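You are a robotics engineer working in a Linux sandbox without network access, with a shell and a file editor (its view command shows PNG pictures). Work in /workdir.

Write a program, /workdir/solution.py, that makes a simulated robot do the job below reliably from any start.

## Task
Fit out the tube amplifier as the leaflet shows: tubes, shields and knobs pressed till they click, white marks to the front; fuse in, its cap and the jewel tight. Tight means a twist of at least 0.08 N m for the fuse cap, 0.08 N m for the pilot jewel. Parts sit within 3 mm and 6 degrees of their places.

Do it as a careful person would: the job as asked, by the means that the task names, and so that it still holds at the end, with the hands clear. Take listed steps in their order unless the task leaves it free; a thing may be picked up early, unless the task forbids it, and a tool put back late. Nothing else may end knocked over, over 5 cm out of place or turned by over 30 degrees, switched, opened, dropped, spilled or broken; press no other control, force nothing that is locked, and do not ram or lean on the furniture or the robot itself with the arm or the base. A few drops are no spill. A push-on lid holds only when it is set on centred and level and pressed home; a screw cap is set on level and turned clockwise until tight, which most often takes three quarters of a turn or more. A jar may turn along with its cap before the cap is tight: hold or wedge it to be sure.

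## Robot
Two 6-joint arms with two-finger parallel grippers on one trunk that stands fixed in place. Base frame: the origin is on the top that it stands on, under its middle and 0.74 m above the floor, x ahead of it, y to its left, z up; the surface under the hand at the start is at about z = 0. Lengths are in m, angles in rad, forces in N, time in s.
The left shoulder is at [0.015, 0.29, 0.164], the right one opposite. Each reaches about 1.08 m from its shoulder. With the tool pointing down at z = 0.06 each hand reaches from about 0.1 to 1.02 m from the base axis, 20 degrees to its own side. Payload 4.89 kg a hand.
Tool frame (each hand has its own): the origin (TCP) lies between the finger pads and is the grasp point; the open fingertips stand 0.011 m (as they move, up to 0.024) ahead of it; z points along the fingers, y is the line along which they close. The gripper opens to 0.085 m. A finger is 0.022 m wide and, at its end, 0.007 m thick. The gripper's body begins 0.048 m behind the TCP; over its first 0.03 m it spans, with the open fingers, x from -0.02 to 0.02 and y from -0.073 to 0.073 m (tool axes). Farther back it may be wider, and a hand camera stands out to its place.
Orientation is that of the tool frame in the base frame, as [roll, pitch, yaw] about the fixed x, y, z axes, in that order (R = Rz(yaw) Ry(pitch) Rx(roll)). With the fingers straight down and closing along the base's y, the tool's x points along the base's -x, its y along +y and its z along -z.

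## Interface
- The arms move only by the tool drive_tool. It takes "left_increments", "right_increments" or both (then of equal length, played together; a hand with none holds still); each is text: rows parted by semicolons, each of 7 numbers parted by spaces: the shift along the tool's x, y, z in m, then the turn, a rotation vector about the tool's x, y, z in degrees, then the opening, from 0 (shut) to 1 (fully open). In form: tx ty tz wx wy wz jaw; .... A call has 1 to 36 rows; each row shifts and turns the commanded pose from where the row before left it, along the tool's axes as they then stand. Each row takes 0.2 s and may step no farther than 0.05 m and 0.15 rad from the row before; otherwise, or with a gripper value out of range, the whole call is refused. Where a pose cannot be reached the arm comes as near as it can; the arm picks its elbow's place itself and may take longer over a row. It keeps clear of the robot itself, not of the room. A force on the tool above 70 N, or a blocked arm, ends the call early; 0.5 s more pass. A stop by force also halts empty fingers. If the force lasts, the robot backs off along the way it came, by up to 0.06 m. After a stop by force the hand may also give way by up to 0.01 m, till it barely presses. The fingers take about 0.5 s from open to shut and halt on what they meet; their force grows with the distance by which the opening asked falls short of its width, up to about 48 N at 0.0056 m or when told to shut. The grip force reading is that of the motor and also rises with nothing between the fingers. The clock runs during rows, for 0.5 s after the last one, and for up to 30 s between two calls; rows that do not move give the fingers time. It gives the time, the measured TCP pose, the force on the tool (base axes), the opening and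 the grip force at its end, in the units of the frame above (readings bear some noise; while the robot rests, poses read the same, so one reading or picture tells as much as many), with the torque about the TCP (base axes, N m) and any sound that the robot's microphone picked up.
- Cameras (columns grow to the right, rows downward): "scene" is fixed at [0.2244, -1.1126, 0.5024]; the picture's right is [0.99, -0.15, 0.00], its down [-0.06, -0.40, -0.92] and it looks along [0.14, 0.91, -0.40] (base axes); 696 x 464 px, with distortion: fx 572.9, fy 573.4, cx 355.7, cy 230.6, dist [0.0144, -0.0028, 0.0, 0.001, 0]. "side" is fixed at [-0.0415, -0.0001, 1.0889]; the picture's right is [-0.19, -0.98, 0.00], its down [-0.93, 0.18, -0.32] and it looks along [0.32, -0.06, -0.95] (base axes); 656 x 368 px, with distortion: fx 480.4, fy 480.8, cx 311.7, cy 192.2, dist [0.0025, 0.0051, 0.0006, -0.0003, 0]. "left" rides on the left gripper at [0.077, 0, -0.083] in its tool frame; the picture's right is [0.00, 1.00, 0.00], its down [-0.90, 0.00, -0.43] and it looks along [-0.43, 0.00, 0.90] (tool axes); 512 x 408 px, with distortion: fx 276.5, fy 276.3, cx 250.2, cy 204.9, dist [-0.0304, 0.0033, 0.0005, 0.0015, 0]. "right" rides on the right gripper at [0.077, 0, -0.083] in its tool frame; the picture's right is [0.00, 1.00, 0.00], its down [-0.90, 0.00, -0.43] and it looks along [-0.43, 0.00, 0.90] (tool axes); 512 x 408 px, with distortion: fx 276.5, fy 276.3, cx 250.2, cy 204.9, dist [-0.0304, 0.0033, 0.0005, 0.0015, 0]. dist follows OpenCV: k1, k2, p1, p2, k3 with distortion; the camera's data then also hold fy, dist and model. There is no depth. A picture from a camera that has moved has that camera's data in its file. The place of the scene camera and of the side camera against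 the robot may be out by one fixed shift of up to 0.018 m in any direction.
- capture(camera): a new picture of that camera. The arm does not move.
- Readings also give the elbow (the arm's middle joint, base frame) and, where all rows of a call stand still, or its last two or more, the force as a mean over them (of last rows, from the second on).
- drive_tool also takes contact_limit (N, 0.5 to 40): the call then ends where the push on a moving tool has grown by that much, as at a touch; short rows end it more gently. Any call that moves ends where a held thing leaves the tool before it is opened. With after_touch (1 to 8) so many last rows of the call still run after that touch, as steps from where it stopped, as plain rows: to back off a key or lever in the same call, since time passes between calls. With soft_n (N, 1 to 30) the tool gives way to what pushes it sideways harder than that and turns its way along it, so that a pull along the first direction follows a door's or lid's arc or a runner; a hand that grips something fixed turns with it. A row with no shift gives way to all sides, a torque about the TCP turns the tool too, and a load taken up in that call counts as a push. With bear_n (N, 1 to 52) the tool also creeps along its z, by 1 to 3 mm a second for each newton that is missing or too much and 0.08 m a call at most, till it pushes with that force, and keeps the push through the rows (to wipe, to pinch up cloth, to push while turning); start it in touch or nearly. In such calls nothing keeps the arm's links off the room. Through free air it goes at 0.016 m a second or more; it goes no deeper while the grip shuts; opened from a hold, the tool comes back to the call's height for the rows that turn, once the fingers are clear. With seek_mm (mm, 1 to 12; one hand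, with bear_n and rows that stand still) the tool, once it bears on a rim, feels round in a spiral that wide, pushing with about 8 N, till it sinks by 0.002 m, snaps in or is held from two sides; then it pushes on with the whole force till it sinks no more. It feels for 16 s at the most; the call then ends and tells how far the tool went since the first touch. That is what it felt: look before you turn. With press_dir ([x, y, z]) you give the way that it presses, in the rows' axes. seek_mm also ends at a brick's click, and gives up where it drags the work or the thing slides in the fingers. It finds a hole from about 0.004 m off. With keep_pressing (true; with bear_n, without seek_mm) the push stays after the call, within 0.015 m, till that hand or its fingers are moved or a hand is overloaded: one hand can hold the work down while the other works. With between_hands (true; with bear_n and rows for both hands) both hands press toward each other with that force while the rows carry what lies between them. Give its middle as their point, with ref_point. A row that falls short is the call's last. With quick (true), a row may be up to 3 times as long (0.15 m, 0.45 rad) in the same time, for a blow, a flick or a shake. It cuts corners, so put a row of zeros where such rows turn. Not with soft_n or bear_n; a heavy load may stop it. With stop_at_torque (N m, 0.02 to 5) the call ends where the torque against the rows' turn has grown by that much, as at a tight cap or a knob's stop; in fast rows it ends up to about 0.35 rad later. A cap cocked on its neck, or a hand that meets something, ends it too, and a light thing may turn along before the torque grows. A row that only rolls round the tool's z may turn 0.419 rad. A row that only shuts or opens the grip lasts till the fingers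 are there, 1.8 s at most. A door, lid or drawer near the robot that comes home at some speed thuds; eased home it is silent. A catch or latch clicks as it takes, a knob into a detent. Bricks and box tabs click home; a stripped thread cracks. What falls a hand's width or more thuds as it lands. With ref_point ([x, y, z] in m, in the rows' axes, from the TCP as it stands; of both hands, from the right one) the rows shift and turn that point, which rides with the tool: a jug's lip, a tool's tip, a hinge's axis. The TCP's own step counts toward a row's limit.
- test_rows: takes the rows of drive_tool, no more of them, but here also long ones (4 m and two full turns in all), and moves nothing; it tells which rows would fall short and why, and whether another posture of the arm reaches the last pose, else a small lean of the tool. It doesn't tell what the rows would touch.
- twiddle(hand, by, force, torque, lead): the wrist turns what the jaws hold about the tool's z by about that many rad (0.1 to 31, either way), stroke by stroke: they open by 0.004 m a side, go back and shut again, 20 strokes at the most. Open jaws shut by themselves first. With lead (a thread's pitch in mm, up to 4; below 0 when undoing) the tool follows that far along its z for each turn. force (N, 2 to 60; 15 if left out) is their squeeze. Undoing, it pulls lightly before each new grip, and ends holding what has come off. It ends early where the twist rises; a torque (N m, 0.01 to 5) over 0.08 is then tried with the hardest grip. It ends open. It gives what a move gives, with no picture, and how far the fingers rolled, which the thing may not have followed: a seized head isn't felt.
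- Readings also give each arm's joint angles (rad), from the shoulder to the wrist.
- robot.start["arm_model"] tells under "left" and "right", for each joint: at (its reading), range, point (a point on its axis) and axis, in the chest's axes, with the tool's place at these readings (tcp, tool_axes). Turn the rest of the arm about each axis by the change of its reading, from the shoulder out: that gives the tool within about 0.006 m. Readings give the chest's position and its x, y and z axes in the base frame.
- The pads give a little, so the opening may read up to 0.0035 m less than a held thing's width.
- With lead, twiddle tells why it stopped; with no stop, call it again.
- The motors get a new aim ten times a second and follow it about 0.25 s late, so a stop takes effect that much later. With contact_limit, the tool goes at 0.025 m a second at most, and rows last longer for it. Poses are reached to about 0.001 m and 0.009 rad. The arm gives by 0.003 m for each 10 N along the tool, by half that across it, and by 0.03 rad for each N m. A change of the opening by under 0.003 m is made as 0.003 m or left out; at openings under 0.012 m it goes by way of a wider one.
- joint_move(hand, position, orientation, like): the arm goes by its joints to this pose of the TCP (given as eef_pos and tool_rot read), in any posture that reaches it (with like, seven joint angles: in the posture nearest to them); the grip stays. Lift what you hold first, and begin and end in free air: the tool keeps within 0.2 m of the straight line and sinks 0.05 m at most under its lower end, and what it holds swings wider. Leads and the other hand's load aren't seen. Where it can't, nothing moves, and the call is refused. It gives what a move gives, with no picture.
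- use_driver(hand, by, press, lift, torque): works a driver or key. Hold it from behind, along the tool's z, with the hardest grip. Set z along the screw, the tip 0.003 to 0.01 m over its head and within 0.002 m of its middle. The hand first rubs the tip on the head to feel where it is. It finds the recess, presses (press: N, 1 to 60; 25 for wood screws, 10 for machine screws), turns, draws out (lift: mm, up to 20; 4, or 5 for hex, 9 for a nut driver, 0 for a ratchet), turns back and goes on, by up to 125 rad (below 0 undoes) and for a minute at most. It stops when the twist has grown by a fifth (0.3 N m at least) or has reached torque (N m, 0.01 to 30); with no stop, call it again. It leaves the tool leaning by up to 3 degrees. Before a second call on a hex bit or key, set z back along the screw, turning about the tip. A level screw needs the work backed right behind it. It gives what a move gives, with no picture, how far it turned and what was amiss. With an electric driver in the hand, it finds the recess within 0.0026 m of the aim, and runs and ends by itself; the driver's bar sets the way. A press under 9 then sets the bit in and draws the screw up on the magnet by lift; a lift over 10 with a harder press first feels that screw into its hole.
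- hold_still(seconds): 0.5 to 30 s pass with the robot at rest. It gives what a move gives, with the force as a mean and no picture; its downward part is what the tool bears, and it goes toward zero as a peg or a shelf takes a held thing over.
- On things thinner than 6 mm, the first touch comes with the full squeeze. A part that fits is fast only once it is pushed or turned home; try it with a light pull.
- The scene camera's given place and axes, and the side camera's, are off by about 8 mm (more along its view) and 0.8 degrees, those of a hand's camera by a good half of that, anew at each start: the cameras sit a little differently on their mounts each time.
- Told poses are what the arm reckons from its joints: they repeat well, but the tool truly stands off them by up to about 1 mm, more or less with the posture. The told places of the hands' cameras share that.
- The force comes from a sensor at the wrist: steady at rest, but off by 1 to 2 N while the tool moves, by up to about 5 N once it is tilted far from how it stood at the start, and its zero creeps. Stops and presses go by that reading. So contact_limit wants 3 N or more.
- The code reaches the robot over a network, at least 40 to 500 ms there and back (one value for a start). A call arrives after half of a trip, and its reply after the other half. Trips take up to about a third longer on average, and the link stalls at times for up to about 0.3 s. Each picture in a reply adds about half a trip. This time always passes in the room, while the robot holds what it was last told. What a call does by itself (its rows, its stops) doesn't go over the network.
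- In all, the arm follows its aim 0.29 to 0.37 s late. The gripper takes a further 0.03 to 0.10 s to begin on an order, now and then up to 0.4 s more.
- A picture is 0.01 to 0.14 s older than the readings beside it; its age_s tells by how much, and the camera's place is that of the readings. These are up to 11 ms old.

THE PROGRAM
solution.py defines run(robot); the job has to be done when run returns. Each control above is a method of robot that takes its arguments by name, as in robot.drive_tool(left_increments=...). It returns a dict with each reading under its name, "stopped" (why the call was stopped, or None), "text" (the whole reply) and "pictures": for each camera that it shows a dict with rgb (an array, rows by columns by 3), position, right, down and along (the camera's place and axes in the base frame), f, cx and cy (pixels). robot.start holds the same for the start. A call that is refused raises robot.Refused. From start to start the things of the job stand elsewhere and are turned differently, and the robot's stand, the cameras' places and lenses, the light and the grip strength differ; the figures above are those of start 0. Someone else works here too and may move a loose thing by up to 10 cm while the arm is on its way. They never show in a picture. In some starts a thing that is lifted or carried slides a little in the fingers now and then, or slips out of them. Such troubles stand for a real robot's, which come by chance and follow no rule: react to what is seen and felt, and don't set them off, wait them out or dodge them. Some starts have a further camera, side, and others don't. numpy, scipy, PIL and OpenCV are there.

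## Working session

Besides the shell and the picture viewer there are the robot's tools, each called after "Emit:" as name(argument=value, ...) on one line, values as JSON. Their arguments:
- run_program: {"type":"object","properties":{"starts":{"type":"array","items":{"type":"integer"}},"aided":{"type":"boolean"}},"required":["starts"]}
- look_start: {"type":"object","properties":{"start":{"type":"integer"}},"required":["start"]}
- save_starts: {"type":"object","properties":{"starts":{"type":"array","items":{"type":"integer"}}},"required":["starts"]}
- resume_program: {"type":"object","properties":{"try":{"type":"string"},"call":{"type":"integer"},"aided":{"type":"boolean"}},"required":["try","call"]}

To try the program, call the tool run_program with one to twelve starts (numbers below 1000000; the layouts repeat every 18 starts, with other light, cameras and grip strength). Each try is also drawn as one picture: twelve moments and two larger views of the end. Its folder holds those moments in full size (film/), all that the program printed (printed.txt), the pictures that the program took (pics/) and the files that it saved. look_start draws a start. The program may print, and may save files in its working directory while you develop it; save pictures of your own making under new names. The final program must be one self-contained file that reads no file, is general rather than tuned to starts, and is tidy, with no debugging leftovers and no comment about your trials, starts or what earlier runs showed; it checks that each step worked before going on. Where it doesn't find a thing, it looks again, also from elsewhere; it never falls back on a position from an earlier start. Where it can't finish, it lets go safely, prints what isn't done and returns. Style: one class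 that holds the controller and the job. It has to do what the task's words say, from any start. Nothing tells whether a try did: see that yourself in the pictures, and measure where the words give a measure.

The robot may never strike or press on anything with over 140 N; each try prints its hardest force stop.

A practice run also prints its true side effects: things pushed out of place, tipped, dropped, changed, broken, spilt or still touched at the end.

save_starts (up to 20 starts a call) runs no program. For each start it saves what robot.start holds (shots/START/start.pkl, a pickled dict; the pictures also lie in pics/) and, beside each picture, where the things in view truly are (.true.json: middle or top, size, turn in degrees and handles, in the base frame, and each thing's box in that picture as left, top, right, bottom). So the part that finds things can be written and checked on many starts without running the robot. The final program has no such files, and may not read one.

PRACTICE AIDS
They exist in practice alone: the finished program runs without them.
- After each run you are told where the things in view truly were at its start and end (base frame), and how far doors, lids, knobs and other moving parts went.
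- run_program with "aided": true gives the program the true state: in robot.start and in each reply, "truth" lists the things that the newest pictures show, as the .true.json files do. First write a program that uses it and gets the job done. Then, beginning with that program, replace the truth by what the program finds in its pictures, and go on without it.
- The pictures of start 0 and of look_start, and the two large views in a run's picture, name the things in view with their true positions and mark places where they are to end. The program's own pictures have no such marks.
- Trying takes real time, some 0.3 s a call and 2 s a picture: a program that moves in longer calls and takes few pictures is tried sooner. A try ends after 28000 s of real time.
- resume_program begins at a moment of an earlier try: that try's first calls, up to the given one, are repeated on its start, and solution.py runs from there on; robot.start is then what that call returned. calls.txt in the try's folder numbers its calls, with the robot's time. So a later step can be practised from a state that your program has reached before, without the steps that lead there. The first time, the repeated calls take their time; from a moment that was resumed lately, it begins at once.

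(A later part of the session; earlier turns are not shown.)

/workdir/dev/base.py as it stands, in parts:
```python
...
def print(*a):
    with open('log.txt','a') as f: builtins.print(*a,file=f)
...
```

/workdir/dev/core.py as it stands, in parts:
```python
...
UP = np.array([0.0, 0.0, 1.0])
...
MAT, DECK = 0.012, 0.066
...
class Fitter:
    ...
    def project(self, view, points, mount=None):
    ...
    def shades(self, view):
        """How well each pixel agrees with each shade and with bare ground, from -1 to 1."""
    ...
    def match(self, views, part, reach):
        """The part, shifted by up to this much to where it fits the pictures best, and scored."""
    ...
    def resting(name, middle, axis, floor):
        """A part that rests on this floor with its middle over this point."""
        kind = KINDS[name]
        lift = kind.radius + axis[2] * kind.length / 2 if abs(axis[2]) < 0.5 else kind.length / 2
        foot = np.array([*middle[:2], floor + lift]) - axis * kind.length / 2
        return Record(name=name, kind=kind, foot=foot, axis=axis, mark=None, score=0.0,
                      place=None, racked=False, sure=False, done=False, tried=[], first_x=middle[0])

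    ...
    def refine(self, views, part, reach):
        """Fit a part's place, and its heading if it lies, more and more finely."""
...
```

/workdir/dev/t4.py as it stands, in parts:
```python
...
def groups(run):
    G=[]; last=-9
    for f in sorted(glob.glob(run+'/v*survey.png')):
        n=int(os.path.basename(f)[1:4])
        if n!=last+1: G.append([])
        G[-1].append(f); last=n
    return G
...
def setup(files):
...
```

```bash
cd /workdir; cat src/f_survey.py src/g_plan.py
```

```text
    # ---- Surveys and close looks

    def chart(self, view):
        """Lower the clutter map to the lowest rays that reach the bare bench in a picture."""
        self.shades(view)
        bare = np.uint8((view.bench * view.known * (1 - view.deck) > 0.5) & ~view.vivid)
        labels = cv2.connectedComponents(cv2.erode(bare, disc(1)), connectivity=4)[1]
        board = list(product(np.linspace(-0.14, 0.14, 8), np.linspace(-0.33, 0.33, 16), [MAT]))
        pixels = self.project(view, self.on_amp(board)).astype(int)
        columns, rows = pixels[((pixels >= 0) & (pixels < bare.shape[::-1])).all(1)].T
        bare = np.float32(np.isin(labels, labels[rows, columns]) & (labels > 0))
        bare = cv2.erode(bare, disc(0 if self.mounts[view.hand].any() else 4))
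        rows, columns = np.mgrid[0.5 : CELLS[0] : 2, 0.5 : CELLS[1] : 2]
        grid = np.stack([rows, columns, 0 * rows], -1) * CELL + [*CORNER, 0]
        lowest = np.full(rows.shape, UNSEEN, np.float32)
        for height in np.arange(0.26, -0.001, -0.01):
            lowest[sample(bare, self.project(view, grid + height * UP)) > 0.5] = max(height, 0)
        self.clutter = np.minimum(self.clutter, lowest.repeat(2, 0).repeat(2, 1))
        self.clutter[self.fixtures() > 0] = 0.0

    @staticmethod
    def hand_for(name):
        return "left" if KINDS[name].rack else "right"

    def sift(self, found, wanted):
        """The best way to share out the wanted parts among the spots where something was found."""
        middles, spots = [], []
        for part in sorted(found, key=lambda part: -part.score):
            if part.score > part.kind.scores[0]:
                gaps = [np.linalg.norm((self.middle(part) - middle)[:2]) for middle in middles]
                if min(gaps, default=1.0) > 0.019:
                    middles.append(self.middle(part))
                    spots.append({part.name: part})
                else:
                    spots[np.argmin(gaps)].setdefault(part.name, part)
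        gains = [[spot[name].score if name in spot else 0 for name in wanted] for spot in spots]
        pairs = zip(*linear_sum_assignment(np.reshape(gains, (len(spots), len(wanted))), True))
        return [spots[row][wanted[column]] for row, column in pairs if gains[row][column]]

    def search(self, views, wanted, fits):
        """Add to the fits what shows beside the finds; return these, and whether they will do."""
        names = sorted(set(wanted))
        racked, count = self.detect_racked(views, names), -1
        while True:
            found = self.sift(racked + fits, wanted)
            complete = sum(part.score > part.kind.scores[0] + 0.04 for part in found) == len(wanted)
            if complete or len(found) <= count:
                return found, complete
            count = len(found)
            fits += self.detect([self.apart_from(view, found) for view in views], names)

    def survey(self, hand, thorough=False):
        """Look over one hand's side of the bench, or all of it, and list its loose parts anew."""
        names = [name for name in KINDS if self.hand_for(name) == hand]
        fitted = [part.name for part in self.parts if part.place is not None]
        wanted = [name for name in names for _ in KINDS[name].places[fitted.count(name) :]]
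        views, fits = [], []
        near, half = LOOKOUTS[hand], len(LOOKOUTS[hand]) // 2
        far = [((x, y * SIDES[hand]), *station) for x, y in HIDEOUTS for station in HIDEOUT_VIEWS]
        for batch in [near + far] if thorough else [near[:half], near[half:], far]:
            for spot, distance, yaw, tilt in batch:
                target = self.on_amp([*spot, MAT])
                view = self.view_from(hand, target, distance, self.amp[2] + yaw, tilt)
                if view is not None:
                    self.chart(view)
                    views.append(view)
            found, complete = self.search(views, wanted, fits)
            if complete:
                break
        if not views:
            raise RuntimeError("the bench cannot be seen")
        self.parts = found + [part for part in self.parts
                              if part.place is not None or part.name not in wanted]
        for part in found:
            patch = np.zeros(CELLS, np.float32)
            self.raise_patch(patch, self.body(part), 1.0)
            self.clutter[cv2.dilate(patch, disc(0.014 / CELL)) > 0] = 0.0

    def stands_out(self, eye, part, ground):
        """Whether a part is seen from this place against the bare bench, or steeply on the deck."""
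        if self.on_deck(part):
            return np.linalg.norm((eye - part.foot)[:2]) < 0.32 * (eye[2] - DECK)
        body = self.shell(part.foot, part.axis, part.kind.radius + 0.003, part.kind.length)
        behind = body - (eye - body) * body[:, 2:] / (eye[2] - body[:, 2:])
        raised = np.where(ground > MAT + 0.001, ground, 0)
        return self.unobstructed(eye, behind, raised).mean() > 0.9

    def close_up(self, hand, part, target, directions):
        """A picture of a point on a part from the first of these yaws and tilts that will do."""
        ground = self.ground(part)
        backdrop = self.obstacles(0.004, part)
        demands = (True, False) if part.place is None and not part.racked else (False,)
        for plain, (yaw, tilt), distance in product(demands, directions, (0.18, 0.22)):
            eye = target - distance * frame(yaw, tilt) @ SIGHT
            if plain and not self.stands_out(eye, part, backdrop):
                continue
            if self.unobstructed(eye, target + 0.008 * np.eye(3) * [1, 1, -1], ground).all():
                view = self.view_from(hand, target, distance, yaw, tilt)
                if view is not None:
                    return view
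        return None

    @staticmethod
    def around(yaw, spread, tilts):
        """Yaws and tilts, those nearest to this yaw first."""
        turns = sorted(range(-spread, spread + 1, 20), key=abs)
        return [(yaw + turn, tilt) for turn in turns for tilt in tilts]

    def isolated(self, view, part):
        """A picture without the other loose parts."""
        others = [other for other in self.parts if other is not part and other.place is None]
        return self.apart_from(view, others)

    def adopt(self, part, fits):
        """Take over the pose of the best of these fits; return False if the part is not there."""
        best = max(fits, key=lambda fit: fit.score, default=None)
        if best is None or best.score < part.kind.scores[0] - 0.1:
            return False
        part.foot, part.axis, part.score = best.foot, best.axis, best.score
        return True

    def locate(self, hand, part, target, directions):
        """Bring a part's place up to date from a close picture, and return that if there is one."""
        for _ in range(3):
            view = self.close_up(hand, part, target, directions)
            if view is None:
                return None
            if part.racked:
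                part.foot = self.match([view], part, 0.0015).foot
                return view
            if self.adopt(part, [self.refine([self.isolated(view, part)], part, 0.012)]):
                return view
            directions = self.around(self.where(hand).yaw + 120, 80, (10, 30, -15))
        raise RuntimeError(f"the {part.name} is no longer where it was seen")

    def find_mark(self, hand, part):
        """Go round an upright part until its white mark shows."""
        target = part.foot + part.kind.mark[2] / 1000 * UP
        yaws = [self.amp[2] - SIDES[hand] * turn for turn in (0, -75, 75, 180, -130, 130)]
        best, foot = 0.0, part.foot
        while yaws and best < 0.08:
            view = self.locate(hand, part, target, self.around(yaws.pop(0), 40, (0, 20, -20, 40)))
            if view is not None:
                mark, strength = self.read_mark(view, part)
                part.foot = foot
                if strength > max(best + 0.005, 0.03):
                    part.mark, best = mark, strength
                    yaws.insert(0, mark + 180)
        if best < 0.04:
            raise RuntimeError(f"the mark of the {part.name} was not found")

    def find_posture(self, hand, part):
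        """See from two sides whether a part stands or lies, and which end is its foot."""
        middle = self.middle(part)
        views, yaw = [], self.amp[2] - SIDES[hand] * 30
        for spread in (160, 60):
            views.append(self.close_up(hand, part, middle, self.around(yaw, spread, (0, 15, -15))))
            yaw = self.where(hand).yaw - SIDES[hand] * 90
        views = [self.isolated(view, part) for view in views if view is not None]
        guesses = self.guesses(middle, -UP, [part.name], self.fixtures())
        if not views or not self.adopt(part, self.best_fits(views, views[0], guesses)):
            raise RuntimeError(f"the {part.name} is no longer where it was seen")
        if part.kind.hole is None:
            return
        if abs(part.axis[2]) < 0.5:
            views = []
            for way in (part.axis, -part.axis):
                end = self.middle(part) + way * part.kind.length / 2
                directions = self.around(bearing(-way), 20, (-20, -5))
                directions += self.around(bearing(way), 20, (65, 55))
                views.append(self.close_up(hand, part, end, directions))
        if sum(self.read_end(view, part) for view in views if view is not None) < 0:
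            part.foot, part.axis = part.foot + part.kind.length * part.axis, -part.axis

    def examine(self, hand, part):
        """Find out from close by what the survey leaves open about a part."""
        part.mark = None
        if not part.racked and (part.score < part.kind.scores[1] or part.axis[2] < 0.5):
            self.find_posture(hand, part)
        if part.kind.mark and part.axis[2] > 0.5:
            self.find_mark(hand, part)
        part.sure = True

    # ---- Grips and where they lead

    @staticmethod
    def endwise(part, yaw):
        """Whether fingers at this yaw close on the two ends of a part."""
        return abs(level(yaw + 90) @ part.axis) > 0.7

    def width_of(self, part, yaw):
        if self.endwise(part, yaw):
            return part.kind.length
        return part.kind.width if part.axis[2] > -0.5 else 2 * part.kind.radius

    def grasp_of(self, part, yaw, tilt):
        """The pose in which the pads take a part, clear of what it rests on and will stand on."""
        forward = frame(yaw, tilt)[:, 2]
        kind, axis = part.kind, part.axis
        along = abs(forward @ (UP if self.endwise(part, yaw) else axis))
        corner = PAD * (along + np.sqrt(max(1 - along**2, 0.0)))
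        spare = max(corner + min(0.0025, kind.radius / 3) - kind.width / 2, 0)
        height = kind.grips[bool(along < 0.99)] + corner
        if self.endwise(part, yaw):
            centre = self.middle(part) + spare * UP
        else:
            centre = part.foot + axis * (height if axis[2] > -0.5 else kind.length - height)
            back = axis * (forward @ axis) - forward
            centre += (axis[2] < 0.5) * spare * back / max(np.linalg.norm(back), 1e-6)
        return pose(centre - (fingertip(self.width_of(part, yaw)) - PAD) * forward, yaw, tilt)

    def hold_of(self, part, point, axes):
        """How a part sits in the hand that takes it at this point, with these axes."""
        yaw = bearing(axes[:, 1]) - 90
        endwise = self.endwise(part, yaw)
        axis = axes.T @ part.axis * ([0, 1, 0] if endwise else [1, 0, 1])
        axis /= np.linalg.norm(axis)
        middle = axes.T @ (self.middle(part) - point) * [1, 0, 1]
        return Record(part=part, width=self.width_of(part, yaw), axis=axis,
                      foot=middle - axis * part.kind.length / 2,
                      turn=None if part.mark is None else part.mark - yaw,
                      lean=90.0 if endwise else np.degrees(np.arctan2(axis[0], -axis[2])))

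    @staticmethod
    def carrying(hold, foot, yaw, tilt):
        """The pose that brings the foot of a held part to this point."""
        return pose(foot - frame(yaw, tilt) @ hold.foot, yaw, tilt)

    def has_room(self, hand, width, poses, ground):
        """Whether the hand has room at these poses to open from a grip of this width."""
        cloud = hand_cloud(width + 2 * GAP)
        return all(self.posture(hand, goal) and self.headroom(hand, goal, cloud, ground) > 0.001
                   for goal in poses)

    def can_go(self, hand, poses):
        return self.in_reach(hand, self.route(hand, poses[0], SPAN), poses[1:])

    @staticmethod
    def approach(grasp):
        """The poses from which the hand looks at a part, goes on and takes it."""
        forward = frame(grasp.yaw, grasp.tilt)[:, 2]
        return [shifted(grasp, -share * STANDOFF * forward) for share in (1.0, 0.6, 0.3, 0.0)]

    def bumped(self, grasp):
        """Whether the fingers have met something on their way to much the same grip."""
        return any(np.linalg.norm(grasp.point - bump.point) < 0.004 and grasp.tilt == bump.tilt
                   and abs(wrap(2 * (grasp.yaw - bump.yaw))) < 70 for bump in self.bumps)

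    def grasps(self, hand, part, ground):
        """The grips for which there is room round a part, the likeliest first, with their holds."""
        if abs(part.axis[2]) < 0.5:
            tilts = (45, -45, -30, 60, -20, 30, -60, 0, 15)
            turns = (0, 180) if part.kind.rack else (0, 180, 90, -90)
            yaws = [bearing(part.axis) + turn for turn in turns]
        else:
            tilts = (0, 15, -15, 30, -30, 45, -45) if part.axis[2] > 0 else (45, -45, -30, 60)
            first = self.amp[2] if part.mark is None else part.mark + 180
            yaws = [first + turn for turn in sorted(range(-165, 181, 15), key=abs)]
        for tilt, yaw in product(tilts, yaws):
            grasp = self.grasp_of(part, yaw, tilt)
            poses, width = self.approach(grasp)[::-1], self.width_of(part, yaw)
            if not self.bumped(grasp) and self.has_room(hand, width, poses, ground):
                yield grasp, self.hold_of(part, grasp.point, frame(yaw, tilt))

    def seatings(self, hand, hold, place, ground):
        """The poses in which the hand can put what it holds into a place on the amplifier."""
        kind = hold.part.kind
        if abs(hold.lean) > (50 if kind.rack else 3):
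            return
        turns = sorted(range(-165, 181, 15), key=abs) if hold.turn is None else [180 - hold.turn]
        foot = self.on_amp([*place, kind.home])
        for turn in turns:
            goal = self.carrying(hold, foot, self.amp[2] + turn, hold.lean)
            sweep = [shifted(goal, 0, swing) for swing in (-10, 0, 10)]
            if self.has_room(hand, hold.width, sweep, ground):
                yield goal

    def clearings(self, hand, part):
        """Points on the bare mat or table where a part can be set down, the roomiest first."""
        ground = self.obstacles(0.0, part)
        board = self.fixtures() > 0
        flat = np.where(board, abs(ground - MAT) < 0.001, ground < 0.001)
        flat &= cv2.morphologyEx(np.uint8(board), cv2.MORPH_GRADIENT, disc(0.02 / CELL)) == 0
        room = cv2.distanceTransform(np.uint8(ground < MAT + 0.009), cv2.DIST_L2, 5) * CELL
        points = np.dstack([*np.mgrid[: CELLS[0], : CELLS[1]] * CELL, ground]) + [*CORNER, 0]
        local = (points - self.on_amp([0, 0, 0])) @ spin(self.amp[2])
        beside = local[..., 1] * SIDES[hand] > 0.2
        reach = np.linalg.norm((points - self.bases[hand])[..., :2], axis=-1)
        good = flat & (room > 0.035) & (points[..., 0] > OWN_ROOM + 0.06) & (reach > 0.3)
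        good &= (abs(local[..., 0]) < 0.26) & (abs(local[..., 1]) < 0.42)
        merit = np.minimum(room, 0.07) - 0.08 * abs(reach - 0.42) + 0.03 * beside
        merit[~good] = -1.0
        for _ in range(8):
            best = np.unravel_index(merit.argmax(), merit.shape)
            if merit[best] > -1:
                yield points[best]
                merit[np.linalg.norm(points - points[best], axis=-1) < 0.04] = -1.0

    def stagings(self, hand, hold, upright, clearings, ground):
        """The poses that set a held part down, upright or lying, so that a better grip follows."""
        part = hold.part
        tilts = [hold.lean] if upright else [wrap(hold.lean + 90), wrap(hold.lean - 90)]
        tilts = [tilt for tilt in tilts if abs(tilt) < 72]
        for spot, tilt, turn in product(clearings, tilts, sorted(range(-150, 181, 30), key=abs)):
            yaw = self.amp[2] + turn
            rest = self.resting(part.name, spot, frame(yaw, tilt) @ hold.axis, spot[2])
            goal = self.carrying(hold, rest.foot, yaw, tilt)
            if self.has_room(hand, hold.width, [goal], ground):
                leans = (abs(later.lean) for _, later in self.grasps(hand, rest, ground))
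                if any(lean < (3 if upright else 62) for lean in leans):
                    yield goal

    def destinations(self, hand, hold, place, aim, clearings, ground):
        """The poses that bring a held part home, or set it down upright or lying."""
        if aim == "home":
            return self.seatings(hand, hold, place, ground)
        return self.stagings(hand, hold, aim == "upright", clearings, ground)

    def reachable(self, hand, goals):
        """The first of these poses to which the hand can go, or None."""
        return next((goal for goal in islice(goals, 12) if self.can_go(hand, [goal])), None)

    def plan(self, hand, part, place):
        """A grip on a part, and what to do in it: go home if possible, else make a better grip."""
        clearings = list(self.clearings(hand, part))
        aims = ["home", "lying"] if part.kind.rack else ["home", "upright", "lying"]
        grounds = [self.obstacles(margin, part) for margin in (0.008, 0.004, 0.002)]
        refused = set()
        for aim, ground in product(aims[: 1 if part.racked or part.place else 3], grounds):
            for grasp, hold in self.grasps(hand, part, ground):
                key = round(grasp.yaw), grasp.tilt
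                goals = self.destinations(hand, hold, place, aim, clearings, grounds[1])
                first = None if key in refused else next(goals, None)
                if first is None:
                    continue
                if not self.can_go(hand, self.approach(grasp) + [shifted(grasp, CRUISE * UP)]):
                    refused.add(key)
                elif self.reachable(hand, chain([first], goals)) is not None:
                    return grasp, aim
        self.bumps = []
        raise RuntimeError(f"there is no way to take the {part.name}")
```

```bash
cd /workdir; cat src/h_handle.py src/i_job.py src/z_run.py
```

```text
    # ---- Taking, setting down and putting in

    def holding(self, hand, width):
        return abs(self.opening(hand) - width) < 0.003

    def clicked(self):
        return self.sounds.rfind("snap") > self.sounds.rfind("pop")

    def take(self, hand, part, grasp):
        """Go to a part and shut the fingers on it."""
        poses = self.approach(grasp)
        width = self.width_of(part, grasp.yaw)
        jaw = width + 2 * GAP
        self.go(hand, poses[0], jaw)
        self.move(hand, poses[1:2])
        self.feel(hand, grasp)
        if np.linalg.norm(self.measured(hand)[0] - grasp.point) < 0.004:
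            self.pause(hand, jaw=0.0)
            if self.holding(hand, width):
                self.held[hand] = self.hold_of(part, *self.measured(hand))
                self.held[hand].taken = grasp
                return
            self.pause(hand, jaw=jaw)
        else:
            self.bumps.append(grasp)
        self.move(hand, poses[:1], step=0.01)
        raise RuntimeError(f"the fingers missed the {part.name}")

    def unclasp(self, hand):
        """Open the fingers; with the load gone, the hand stands where it was last told."""
        self.pause(hand, 2, jaw=self.held[hand].width + 2 * GAP)
        self.aims[hand] = self.measured(hand)[0], self.aims[hand][1]

    def release(self, hand, place=None):
        """Open the fingers and lift them off the part."""
        hold = self.held[hand]
        part = hold.part
        if place is not None:
            part.foot, part.axis = self.on_amp([*place, part.kind.home]), UP
        if hold.turn is not None:
            part.mark = self.where(hand).yaw + hold.turn
        part.place = place
        self.unclasp(hand)
        self.held[hand] = None
        self.rise(hand, 0.04, step=0.015)

    def check_turn(self, hand, view):
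        """See where the mark of a held part stands, since the part may turn in the fingers."""
        hold = self.held[hand]
        point, axes = self.measured(hand)
        aloft = Record(kind=hold.part.kind, foot=point + axes @ hold.foot)
        mark, strength = self.read_mark(view, aloft)
        slid = wrap(mark - bearing(axes[:, 1]) + 90 - hold.turn)
        if strength > 0.12 and abs(slid) < 45:
            hold.turn += slid

    def last_look(self, hand, part, grasp):
        """Look at a loose part once more; return the grip set right, or None if it has no room."""
        directions = [(grasp.yaw, np.clip(grasp.tilt, -15, 30))]
        directions += self.around(grasp.yaw, 160, (10, 30, -15))
        top = self.middle(part) + abs(part.axis[2]) * part.kind.length / 4 * UP
        view = self.locate(hand, part, top, directions)
        if view is None:
            raise RuntimeError(f"the {part.name} cannot be seen")
        if part.mark is not None:
            mark, strength = self.read_mark(view, part)
            part.mark = mark if strength > 0.14 else part.mark
        turn = wrap(4 * (bearing(part.axis) - grasp.yaw)) / 4 if abs(part.axis[2]) < 0.5 else 0
        grasp = self.grasp_of(part, grasp.yaw + turn, grasp.tilt)
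        width = self.width_of(part, grasp.yaw)
        free = self.has_room(hand, width, self.approach(grasp), self.obstacles(0.0, part))
        return grasp if free else None

    def pick(self, hand, part, grasp):
        """Take a part and lift it; return False if it is fast."""
        self.take(hand, part, grasp)
        if part.place is not None and self.feel(hand, shifted(grasp, 0.01 * UP)):
            self.move(hand, [grasp])
            return False
        self.rise(hand, 0.03, step=0.01)
        return True

    def set_down(self, hand, goal):
        """Lower a held part until it touches the bench, and let go of it."""
        hold = self.held[hand]
        part = hold.part
        self.go(hand, shifted(goal, 0.025 * UP))
        if not self.feel(hand, shifted(goal, -0.006 * UP)):
            raise RuntimeError(f"the {part.name} met nothing to rest on")
        axes = frame(goal.yaw, goal.tilt)
        part.foot, part.axis = goal.point + axes @ hold.foot, axes @ hold.axis
        part.sure, part.score = False, 0.0
        self.release(hand)

    def rim(self, foot):
        """How far over this point a part's foot first meets its hole or its post."""
        return max(self.height_at(self.ground(), foot) - foot[2], 0.0)

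    def sink(self, hand, goal, entry):
        """Lower a held part into a hole whose rim is this much higher; return whether it is in."""
        hold = self.held[hand]
        down = [float(share) for share in -frame(goal.yaw, goal.tilt)[2]]
        near = min(0.0035, 0.6 * entry)

        def short():
            return self.measured(hand)[0][2] - goal.point[2]

        for turn in (0, 16, -16) if hold.turn is not None and hold.part.kind.rack else (0, 0, 0):
            self.move(hand, [shifted(goal, (entry + 0.016) * UP, turn)])
            self.feel(hand, shifted(goal, -0.003 * UP, turn))
            first = short()
            if first < near:
                return True
            stopped = self.pause(hand, bear_n=8, seek_mm=4, press_dir=down) or ""
            entered = short() < 0.0075 or first - short() > 0.004
            if short() < max(near, entry / 2) or "held" in stopped and entered:
                return True
            self.rise(hand, 0.012, step=0.012)
        return False

    def insert(self, hand, place, goal):
        """Carry a held part to its place on the amplifier and lower it in."""
        hold = self.held[hand]
        part, kind = hold.part, hold.part.kind
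        entry = self.rim(self.on_amp([*place, kind.home]))
        self.go(hand, shifted(goal, (entry + 0.06) * UP))
        view = self.look(hand)
        if hold.turn is not None and kind.rack:
            self.check_turn(hand, view)
        self.track_amp(hand, view)
        yaw = goal.yaw if hold.turn is None else self.amp[2] + 180 - hold.turn
        goal = self.carrying(hold, self.on_amp([*place, kind.home]), yaw, hold.lean)
        if np.linalg.norm((self.where(hand).point - goal.point)[:2]) > 0.008:
            self.go(hand, shifted(goal, (entry + 0.06) * UP))
        if not self.holding(hand, hold.width):
            raise RuntimeError(f"the {part.name} slipped out of the fingers")
        self.sounds = ""
        if not self.sink(hand, goal, entry):
            raise RuntimeError(f"the {part.name} would not go in")

    def put_back(self, hand):
        """Return a held part to where it was taken."""
        hold = self.held[hand]
        part = hold.part
        if part.racked or part.place is not None:
            goal = hold.taken
            entry = self.rim(part.foot)
            self.go(hand, shifted(goal, (entry + 0.03) * UP))
            if not self.sink(hand, goal, entry):
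                self.feel(hand, goal)
            self.release(hand, part.place)
        else:
            self.set_down(hand, hold.taken)

    # ---- Making fast

    def upright_grasp(self, hand, part, turn):
        """A straight grip on a part on the amplifier, with room for this turn."""
        ground = self.obstacles(0.004, part)
        yaws = sorted(range(-165, 181, 15), key=abs)
        grasps = [self.grasp_of(part, self.amp[2] + yaw - turn / 2, 0) for yaw in yaws]
        for grasp in sorted(grasps, key=self.bumped):
            sweep = [shifted(grasp, 0, share * turn) for share in (0, 0.5, 1)]
            if self.has_room(hand, part.kind.width, sweep, ground) and self.can_go(hand, sweep):
                return grasp
        raise RuntimeError(f"there is no room for the hand at the {part.name}")

    def align(self, hand, part):
        """Turn a part in its place until its white mark is seen to face the front."""
        for _ in range(5):
            target = part.foot + part.kind.mark[2] / 1000 * UP
            tilts = (-10, 5) if part.kind.rack else (15, 0)
            view = self.close_up(hand, part, target, self.around(self.amp[2], 40, tilts))
            if view is None:
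                break
            self.track_amp(hand, view)
            part.mark, strength = self.read_mark(view, part)
            turn = wrap(self.amp[2] + 180 - part.mark)
            if strength < 0.1:
                break
            if abs(turn) < (4.5 if self.clicked() else 1.6):
                return
            turn = np.clip(turn, -60, 60)
            self.take(hand, part, self.upright_grasp(hand, part, turn))
            goal = shifted(self.where(hand), 0, turn)
            if self.clicked():
                self.rise(hand, 0.024, step=0.004)
                if not self.sink(hand, goal, self.rim(part.foot)):
                    raise RuntimeError(f"the {part.name} would not go back in")
            else:
                self.play(hand, self.rows(hand, [goal], turn=3.0), stop_at_torque=0.3)
            self.release(hand, part.place)
        raise RuntimeError(f"the mark of the {part.name} could not be brought to the front")

    def press(self, hand, part):
        """Press on a part with shut fingers, harder and harder, until it clicks."""
        yaw = self.upright_grasp(hand, part, 0).yaw
        goal = pose(part.foot + (part.kind.length + fingertip(0)) * UP, yaw)
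        self.go(hand, shifted(goal, 0.015 * UP), jaw=0.0)
        self.feel(hand, shifted(goal, -0.003 * UP))
        for force in (15, 25, 33, 41, 50):
            if not self.clicked():
                self.pause(hand, 6, bear_n=force)
        self.move(hand, [shifted(goal, 0.03 * UP)])

    def snap(self, hand, part):
        """Press a part home with its mark to the front; return whether it clicked."""
        for _ in range(3):
            if part.kind.mark:
                self.align(hand, part)
            if self.clicked():
                break
            self.press(hand, part)
            if not self.clicked():
                break
        return self.clicked()

    def twist(self, hand):
        """The torque against a clockwise turn."""
        return self.readings[hand + "_wrist_torque"][2]

    def swing(self, hand, part):
        """The poses between which the hand has room to turn a part in its place."""
        middle = self.grasp_of(part, self.where(hand).yaw, 0)
        ground = self.obstacles(0.002)
        ends = []
        for way in (1, -1):
            turns = [shifted(middle, 0, way * angle) for angle in range(10, 45, 5)]
            free = takewhile(lambda end: self.has_room(hand, part.kind.width, [end], ground), turns)
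            ends.append([turns[0], *free][-1])
        return ends

    def tighten(self, hand, last, zero):
        """Turn on by small steps, as far as a pose; return whether the part is tight by then."""
        twists = []
        while wrap(self.where(hand).yaw - last.yaw) > 2 and len(twists) < 9:
            rows = self.rows(hand, [shifted(self.where(hand), 0, -3)], turn=1.5)
            self.play(hand, rows + [([0.0] * 6, rows[-1][1])])
            twists.append(self.twist(hand) - zero)
            if min(twists[-2:]) > SEATED:
                return True
        return len(twists) > 5 and min(twists[-4:]) > TIGHT

    def screw(self, hand, place):
        """Screw a held part on, stroke by stroke, and let go; return whether it is tight."""
        part = self.held[hand].part
        kind = part.kind
        part.foot, part.axis, part.place = self.on_amp([*place, kind.home]), UP, place
        first, last = self.swing(hand, part)
        snug, tight, zero = False, False, self.twist(hand)
        for _ in range(int(1500 / (first.yaw - last.yaw))):
            if snug:
                snug, tight = False, self.tighten(hand, last, zero)
            else:
                rows = self.rows(hand, [pose(self.where(hand).point, last.yaw)], turn=6.0)
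                stopped = self.play(hand, rows, bear_n=4, stop_at_torque=0.2)
                snug = bool(stopped) or self.twist(hand) - zero > SNUG
            if tight:
                break
            self.unclasp(hand)
            self.move(hand, [first])
            zero = self.twist(hand)
            self.pause(hand, 1, jaw=0.0)
            if not self.holding(hand, kind.width):
                break
        self.release(hand, place)
        return tight

    # ---- The job

    def fit(self, hand, part, place):
        """Bring a part to a place, by way of better grips if need be, and make it fast there."""
        for _ in range(7):
            if not part.sure:
                self.examine(hand, part)
            grasp, aim = self.plan(hand, part, place)
            if part.place is None:
                grasp = self.last_look(hand, part, grasp)
            if grasp is None:
                continue
            if not self.pick(hand, part, grasp):
                if part.name in SCREWED:
                    return self.screw(hand, part.place)
                self.release(hand, part.place)
                return True
            hold, clearings = self.held[hand], list(self.clearings(hand, part))
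            for margin in (0.004, 0.002):
                goals = self.destinations(hand, hold, place, aim, clearings, self.obstacles(margin))
                goal = self.reachable(hand, goals)
                if goal is not None:
                    break
            else:
                raise RuntimeError(f"there is nowhere to take the {part.name}")
            if aim != "home":
                self.set_down(hand, goal)
                continue
            self.insert(hand, place, goal)
            if part.name in SCREWED:
                return self.screw(hand, place)
            self.release(hand, place)
            return part.name == "fuse" or self.snap(hand, part)
        raise RuntimeError(f"the {part.name} could not be stood up")

    def open_places(self, name):
        filled = [part.place for part in self.parts if part.name == name and part.done]
        return [place for place in KINDS[name].places if place not in filled]

    def choose(self, name):
        """The next part of a kind, and the place in which to try it."""
        parts = [part for part in self.parts if part.name == name and not part.done]
        if not parts:
            raise RuntimeError(f"no {name} was found")
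        parts.sort(key=lambda part: part.first_x)
        pairs = sorted(zip(parts, self.open_places(name)), key=lambda pair: pair[0].axis[2] < 0.5)
        pairs = [pair for pair in pairs if self.on_deck(pair[0])] or pairs
        part, place = pairs[self.mishaps % len(pairs)]
        if name != "shield":
            return part, part.place or place
        return part, min([place] + self.open_places(name), key=part.tried.count)

    def let_go(self, hand):
        """Put back what the hand still holds, and get it clear."""
        hold = self.held[hand]
        if hold is not None and self.holding(hand, hold.width):
            self.put_back(hand)
        self.held[hand] = None
        here = self.where(hand)
        out = level(bearing(here.point - self.bases[hand]))
        for shift in (0.05 * UP, 0.04 * UP + 0.03 * out, 0.01 * UP + 0.06 * out):
            if self.in_reach(hand, [shifted(here, shift)]):
                return self.move(hand, [shifted(here, shift)], step=0.015)

    def fit_all(self, name):
        """Fill each place of a kind, looking over the bench anew after any mishap."""
        hand = self.hand_for(name)
        self.use(hand)
        if self.amp is None:
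            self.find_amp(hand)
        if not self.mounts[hand].any():
            self.calibrate(hand)
            self.survey(hand)
        self.mishaps = 0
        for _ in range(14):
            if not self.open_places(name):
                return
            try:
                part, place = self.choose(name)
                part.done = self.fit(hand, part, place)
                part.tried = part.tried + [place]
            except (RuntimeError, self.robot.Refused) as trouble:
                self.mishaps += 1
                if self.mishaps > 6:
                    raise
                print(f"Looking again, since {trouble}.")
                self.let_go(hand)
                self.survey(hand, thorough=self.mishaps == 3)
        raise RuntimeError(f"a {name} would not hold in its place")

    def work(self):
        """Fit the parts in the leaflet's order, and take the hands away."""
        try:
            for name in KINDS:
                self.fit_all(name)
            print("The amplifier is fitted out.")
        except (RuntimeError, self.robot.Refused) as trouble:
            counts = {name: len(self.open_places(name)) for name in KINDS}
            missing = ", ".join(f"{count} x {name}" for name, count in counts.items() if count)
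            print(f"Gave up, since {trouble}. Not fitted: {missing}.")
        for hand in SIDES:
            try:
                self.let_go(hand)
                self.park(hand)
            except (RuntimeError, self.robot.Refused) as trouble:
                print(f"The {hand} hand is not clear, since {trouble}.")


def run(robot):
    Fitter(robot).work()
```

```bash
cd /workdir/dev; cat t11.py; cat x8.py; ls ../runs | tail -30
```

```text
from t4 import *
import time
def two(job):
    r,at=job
    g=[g for g in groups('../runs/'+r.replace('/','_start')) if int(os.path.basename(g[0])[1:4])<=at<=int(os.path.basename(g[-1])[1:4])][0]
    s,vs,names,T=setup(g); fitted=[p.name for p in s.parts]; wanted=[n for n in names for _ in KINDS[n].places[fitted.count(n):]]; out=[]; fits=[]
    for n in (3,7,len(vs)):
        views=vs[:n]; c=time.process_time()
        found,ok=s.search(views,wanted,fits)
        err=lambda p:min((np.linalg.norm(s.middle(p)-t['centre']) for t in T if INV[t['name']]==p.name),default=1)*1000
        out.append('   n%d %d/%d cpu%.0f '%(n,len(found),len(wanted),time.process_time()-c)+' '.join(d(p)+'/%.0f'%err(p) for p in found))
        if ok or n>=len(vs): break
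    return '%s:%d\n'%job+'\n'.join(out)
if __name__=='__main__':
    for l in Pool(2).imap(two,[(a.split(':')[0],int(a.split(':')[1])) for a in sys.argv[1:]]): print(l,flush=True)

class Drop(Job):
    armed=None; left=None
    def pick(s,h,p,g):
        r=super().pick(h,p,g)
        if s.left.get(p.name,0) and s.mishaps<3 and (p.name!='knob' or s.rng.random()<.7) and (p.name!='shield' or s.rng.random()<.6): s.armed=p.name
        return r
    def move(s,h,poses,step=.04):
        if s.armed and s.held[h] is not None and len(poses)>4:
            s.left[s.armed]-=1; s.armed=None
            over=[i for i,q in enumerate(poses[:-2]) if s.height_at(s.fixtures(),q.point)>.06]
            k=int(s.rng.choice(over))+1 if over and s.rng.random()<.0 else int(s.rng.integers(1,max(2,int(len(poses)*.7))))
            super().move(h,poses[:k],step); at=s.measured(h)[0]; s.pause(h,2,jaw=s.held[h].width+.012); s.pause(h,2,jaw=0.)
            s.L('!! dropped',s.held[h].part.name,'at',((at-s.on_amp([0,0,0]))*1000).round()); raise RuntimeError('it was dropped')
        return super().move(h,poses,step)
    def survey(s,h,**k):
        super().survey(h,**k)
        if s.mishaps:
            a=s.on_amp([0,0,0]); fitted=[s.middle(p) for p in s.parts if p.place is not None]
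            T=[t for t in s.readings.get('truth') or [] if t['name'] in [NAMES[n] for n in ('shield','fuse cap','jewel','knob')] and all(np.linalg.norm(m-t['centre'])>.008 for m in fitted)]
            log('       truth',[(t['name'][-5:],((t['centre']-a)*1000).round().astype(int).tolist(),t['tilt']) for t in T if t['tilt']>5 or t['centre'][2]>.05 or abs(t['centre'][1]-a[1])<.21])
    def work(s):
        for name in KINDS:
            try: s.fit_all(name)
            except RuntimeError as e: s.L('TROUBLE GAVE UP',name,e); s.let_go(s.hand_for(name))
        s.park('right')
def run(robot):
    s=Drop(Counted(robot)); s.rng=np.random.default_rng(int(abs(robot.start['left_eef_pos'][1])*1e4))
    s.left={'knob':2,str(s.rng.choice(['shield','fuse cap','jewel'])):1}
    try: s.work()
    except Exception: log(traceback.format_exc()); raise
    s.L('END'); verdict(s)
040_start212
040_start213
040_start214
040_start215
040_start216
040_start217
040_start218
040_start219
040_start220
040_start221
040_start222
040_start223
041_start142
041_start143
041_start147
041_start148
041_start149
041_start150
041_start151
041_start152
042_start153
042_start154
042_start155
042_start156
042_start157
042_start158
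042_start159
042_start162
042_start163
042_start164
```

```bash
cd /workdir/dev; cat ../src/[a-y]_*.py > core.py; timeout 500 python t11.py 042/163:125
```

```text
042/163:125
   n3 3/4 cpu3 kno^0.72/1 kno^0.67/1 kno^0.66/1
   n7 3/4 cpu3 kno^0.72/1 kno^0.67/1 kno^0.66/1
   n30 3/4 cpu34 kno^0.72/1 kno^0.67/1 kno^0.66/1
```

```bash
cd /workdir/dev; cat t4.py; grep -n "dropped\|truth\|TROUBLE\|Looking\|survey" ../runs/042_start163/log.txt | cut -c1-260 | tail -30; grep -n -B6 -A3 "out of reach" ../runs/042_start159/log.txt | cut -c1-220 | tail -40
```

```text
"""t4.py run-pattern...: every large survey after a drop, replayed; lists misses and false finds"""
from crops import *
from multiprocessing import Pool
INV={v:k for k,v in NAMES.items()}
def groups(run):
    G=[]; last=-9
    for f in sorted(glob.glob(run+'/v*survey.png')):
        n=int(os.path.basename(f)[1:4])
        if n!=last+1: G.append([])
        G[-1].append(f); last=n
    return G
def d(p): return '%s%s%.2f'%(p.name[:3]+p.name[5:6],'^v-'[0 if p.axis[2]>.5 else 1 if p.axis[2]<-.5 else 2],p.score)
def setup(files):
    s=fitter(); vs=[load(s,f,True) for f in files]; fitted=[p for p in s.parts if p.place is not None]; s.parts=fitted
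    hand=vs[0].hand; names=[n for n in KINDS if s.hand_for(n)==hand and sum(p.name==n for p in fitted)<len(KINDS[n].places)]
    T={}
    for v in vs:
        for t in v.truth or []:
            if INV.get(t['name']) in names and all(np.linalg.norm(s.middle(p)-t['centre'])>.008 for p in fitted):
                T={k:x for k,x in T.items() if np.hypot(k[0]-t['centre'][0],k[1]-t['centre'][1])>.012}; T[tuple(t['centre'][:2])]=t
    return s,vs,names,list(T.values())
def one(files):
    s,vs,names,T=setup(files); F=s.detect_racked(vs,names)+s.detect(vs,names); out=[]; used=set()
    for t in T:
        rel=(np.array(t['centre'])-s.on_amp([0,0,0]))@spin(s.amp[2]); n=INV[t['name']]
        near=sorted([(i,p) for i,p in enumerate(F) if np.linalg.norm(s.middle(p)[:2]-t['centre'][:2])<.022],key=lambda x:-x[1].score); used|={i for i,p in near}
        p=near[0][1] if near else None; err=0 if p is None else 1000*np.linalg.norm(s.middle(p)-t['centre'])
        bad=p is None or p.name!=n or err>5 or p.score<p.kind.scores[0]+.03
        if bad or rel[2]>.06 or (abs(rel[0])<.13 and abs(rel[1])<.205): out.append('%s%s T%d %s: %s/%.0f'%('!'*int(bad),n,t['tilt'],(rel*1000).round().astype(int),p and d(p),err))
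    other=sorted([p for i,p in enumerate(F) if i not in used and p.score>p.kind.scores[0]-.05],key=lambda p:-p.score)
    return '%s/%s n%d %s | %s'%(files[0].split('/')[2].replace('_start','/'),os.path.basename(files[0])[1:4],len(vs),'; '.join(out),' '.join(d(p)+str(((s.middle(p)-s.on_amp([0,0,0]))*1000).astype(int)) for p in other[:2]))
if __name__=='__main__':
    jobs=[]
    for a in sys.argv[1:]:
        a,_,at=a.partition(':')
        for run in sorted(glob.glob('../runs/'+a.replace('/','_start'))):
            G=groups(run); jobs+=[g for g in G if int(os.path.basename(g[0])[1:4])==int(at)] if at else [max(G[::-1],key=len)]
    for line in Pool(2).imap(one,jobs): print(line)
264:       truth [(' knob', [-56, -290, 22], 180)]
266:1813.3 #1046    mark v155 exam -115.6/0.24 | truth d[-1.5 -0.4 -0.5] mark -121 T0
267:1813.3 #1046  examined knob foot[ 371.3 -239.2   12. ] ax[0. 0. 1.] mark -115.6 sc 0.80 | truth d[-0.7  0.8 -0.5] mark -121 T0
269:1817.9 #1051    seen knob foot[ 371.3 -240.4   12. ] ax[0. 0. 1.] mark -115.6 sc 0.83 | truth d[-0.7 -0.4 -0.5] mark -121 T0
270:1817.9 #1051    mark v156 pick -120.6/0.39 | truth d[-0.7 -0.4 -0.5] mark -121 T0
275:1846.1 #1070    mark v158 align 176.8/0.37 | truth d[ 0.1 -1.4 -1. ] mark 179 T0
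277:1864.3 #1084    mark v159 align -176.8/0.37 | truth d[ 0.2 -0.5 -1. ] mark -177 T0
279:1882.6 #1098    mark v160 align -178.7/0.38 | truth d[ 0.1 -0.2 -1. ] mark -180 T0
285:1903.8 #1113    mark v161 align 179.8/0.36 | truth d[ 0.4 -1.6 -0. ] mark -180 T0
288:1907.3 #1116    mark v162 exam 175.4/0.41 | truth d[-0.7  0.4 -0.5] mark 175 T0
289:1907.3 #1116  examined knob foot[ 223.3 -243.2   12. ] ax[0. 0. 1.] mark 175.4 sc 0.80 | truth d[-0.7  0.8 -0.5] mark 175 T0
291:1910.3 #1121    seen knob foot[ 223.7 -244.    12. ] ax[0. 0. 1.] mark 175.4 sc 0.81 | truth d[-0.3 -0.  -0.5] mark 175 T0
292:1910.3 #1121    mark v163 pick 174.1/0.39 | truth d[-0.3 -0.  -0.5] mark 175 T0
297:1940.2 #1141    mark v165 align -179.4/0.37 | truth d[ 0.3 -0.4 -1. ] mark -179 T0
302:1958.1 #1154    mark v166 align -179.6/0.35 | truth d[ 0.7 -1.1  0. ] mark -179 T0
305:1963.4 #1157    mark v167 exam 120.9/0.35 | truth d[-0.2  0.5 -0.5] mark 124 T0
306:1963.4 #1157  examined knob foot[ 324.8 -291.5   12. ] ax[0. 0. 1.] mark 120.9 sc 0.82 | truth d[-0.2  0.5 -0.5] mark 124 T0
308:1968.7 #1162    seen knob foot[ 325.2 -291.1   12. ] ax[0. 0. 1.] mark 120.9 sc 0.84 | truth d[ 0.2  0.9 -0.5] mark 124 T0
309:1968.7 #1162    mark v168 pick 123.8/0.43 | truth d[ 0.2  0.9 -0.5] mark 124 T0
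314:2000.5 #1182    mark v170 align 178.5/0.36 | truth d[-0.5 -1.4 -1. ] mark -179 T0
319:2018.5 #1195    mark v171 align 178.9/0.36 | truth d[ 0.5 -1.2  0. ] mark -179 T0
321:2162.9 #1289 survey right amp [ 0.3115 -0.0022 -0.0053]
322:       truth [(' knob', [-57, -289, 22], 180)]
323:2338.9 #1383 survey right amp [ 0.3115 -0.0022 -0.0053]
324:       truth [(' knob', [-57, -289, 22], 180)]
325:2513.1 #1476 survey right amp [ 0.3115 -0.0022 -0.0053]
326:       truth [(' knob', [-57, -289, 22], 180)]
327:2690.6 #1569 survey right amp [ 0.3115 -0.0022 -0.0053]
328:       truth [(' knob', [-57, -289, 22], 180)]
329:2690.6 #1569 TROUBLE GAVE UP knob no knob was found
210- 999.4 #631    end v90 -0.10 cos -0.71
211- 999.4 #631  examined fuse cap foot[ 476.4 -310.7   10.5] ax[-0.77 -0.64 -0.  ] mark None sc 0.58 | truth d[  12.8 -369.8  -68.5] mark -159 T0
212- 999.4 #633  plan fuse cap (-0.008, 0.132) [ 459.8 -324.7   29.1] y40 t-20 upright cpu 0.6 calls 2
213-1002.7 #636    seen fuse cap foot[ 478.4 -310.5   10.5] ax[-0.79 -0.62  0.  ] mark None sc 0.65 | truth d[  14.6 -369.2  -68.5] mark -159 T0
214-1011.2 #641    feel True [-2.9 -1.1  7.6] F [ 0.  -0.2 -1.3]
215-1013.7 #642 TROUBLE RuntimeError('the fingers missed the fuse cap') ["    r=super().pick(h,p,g); s.L(' picked',r,'open',s.opening(h),'foot',(s.held[h].foot*1000).round(1)); return r", '    self.take(hand, part, grasp
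216:1103.4 #704 TROUBLE GAVE UP fuse cap a pose is out of reach
217-1105.4 #706 FIT jewel foot[ 399.6 -297.2   10.5] ax[-0.99  0.14  0.  ] mark None sc 0.77 (-0.008, -0.132)
218-1115.6 #712  examined jewel foot[ 399.5 -296.8   10.5] ax[-0.98  0.17  0.  ] mark None sc 0.78 | truth d[0.7 1.1 0.5] mark -10 T90
219-1115.6 #715  plan jewel (-0.008, -0.132) [ 378.7 -293.1   29.1] y-10 t-20 upright cpu 0.6 calls 3
```

```bash
cd /workdir/dev; cat > a.py <<'E'
from t4 import *
g=[g for g in groups('../runs/042_start163') if int(os.path.basename(g[0])[1:4])<=125<=int(os.path.basename(g[-1])[1:4])][0]
s,vs,names,T=setup(g)
t=[t for t in T if t['tilt']>90][0]; c=np.array(t['centre']); print(c,len(vs))
tiles=[]
for v in vs:
    px=s.project(v,c)
    if 20<px[0]<492 and 20<px[1]<388:
        p=s.resting('knob',c,-UP,MAT); f=s.match([v],p,.004); s.shades(v)
        x,y=px.astype(int); w=np.float32([[3,0,-3*(x-25)],[0,3,-3*(y-25)]])
        a=cv2.warpAffine(np.uint8(v.rgb),w,(150,150)); b=cv2.warpAffine(np.uint8(v.bench*255*v.known+(1-v.known)*128),w,(150,150))
        tiles.append(np.vstack([a,np.dstack([b]*3)])); print(round(f.score,2),end=' ')
print(); p=s.resting('knob',c,-UP,MAT)
for n in (3,7,len(vs)): print(n,s.refine(vs[:n],p,.004).score)
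from PIL import Image
Image.fromarray(np.hstack(tiles[:10])).save('/tmp/m.png')
E
rm -f /tmp/m.png; python a.py; tail -5 ../runs/042_start159/calls.txt; sed -n '695,706p' ../runs/042_start159/calls.txt | cut -c1-250
```

```text
[ 0.254 -0.291  0.022] 30
-0.22 0.57 -0.03 0.19 0.62 0.87 0.04 0.0 0.8 0.0 0.79 0.87 0.76 0.69 0.8 0.13 
3 0.09295529381789415
7 0.3249850223461787
30 0.5045607598763865
1167 1931.7 s test_rows
1168 1933.5 s drive_tool
1169 1933.7 s test_rows
1170 1940.1 s drive_tool
1171 1941.6 s drive_tool
695 1093.4 s drive_tool
696 1093.6 s capture
697 1094.3 s test_rows
698 1097.2 s drive_tool
699 1097.4 s capture
700 1098.1 s test_rows
701 1098.3 s test_rows
702 1101.3 s drive_tool
703 1102.3 s drive_tool
704 1103.4 s drive_tool
705 1103.6 s test_rows
706 1105.4 s drive_tool
```

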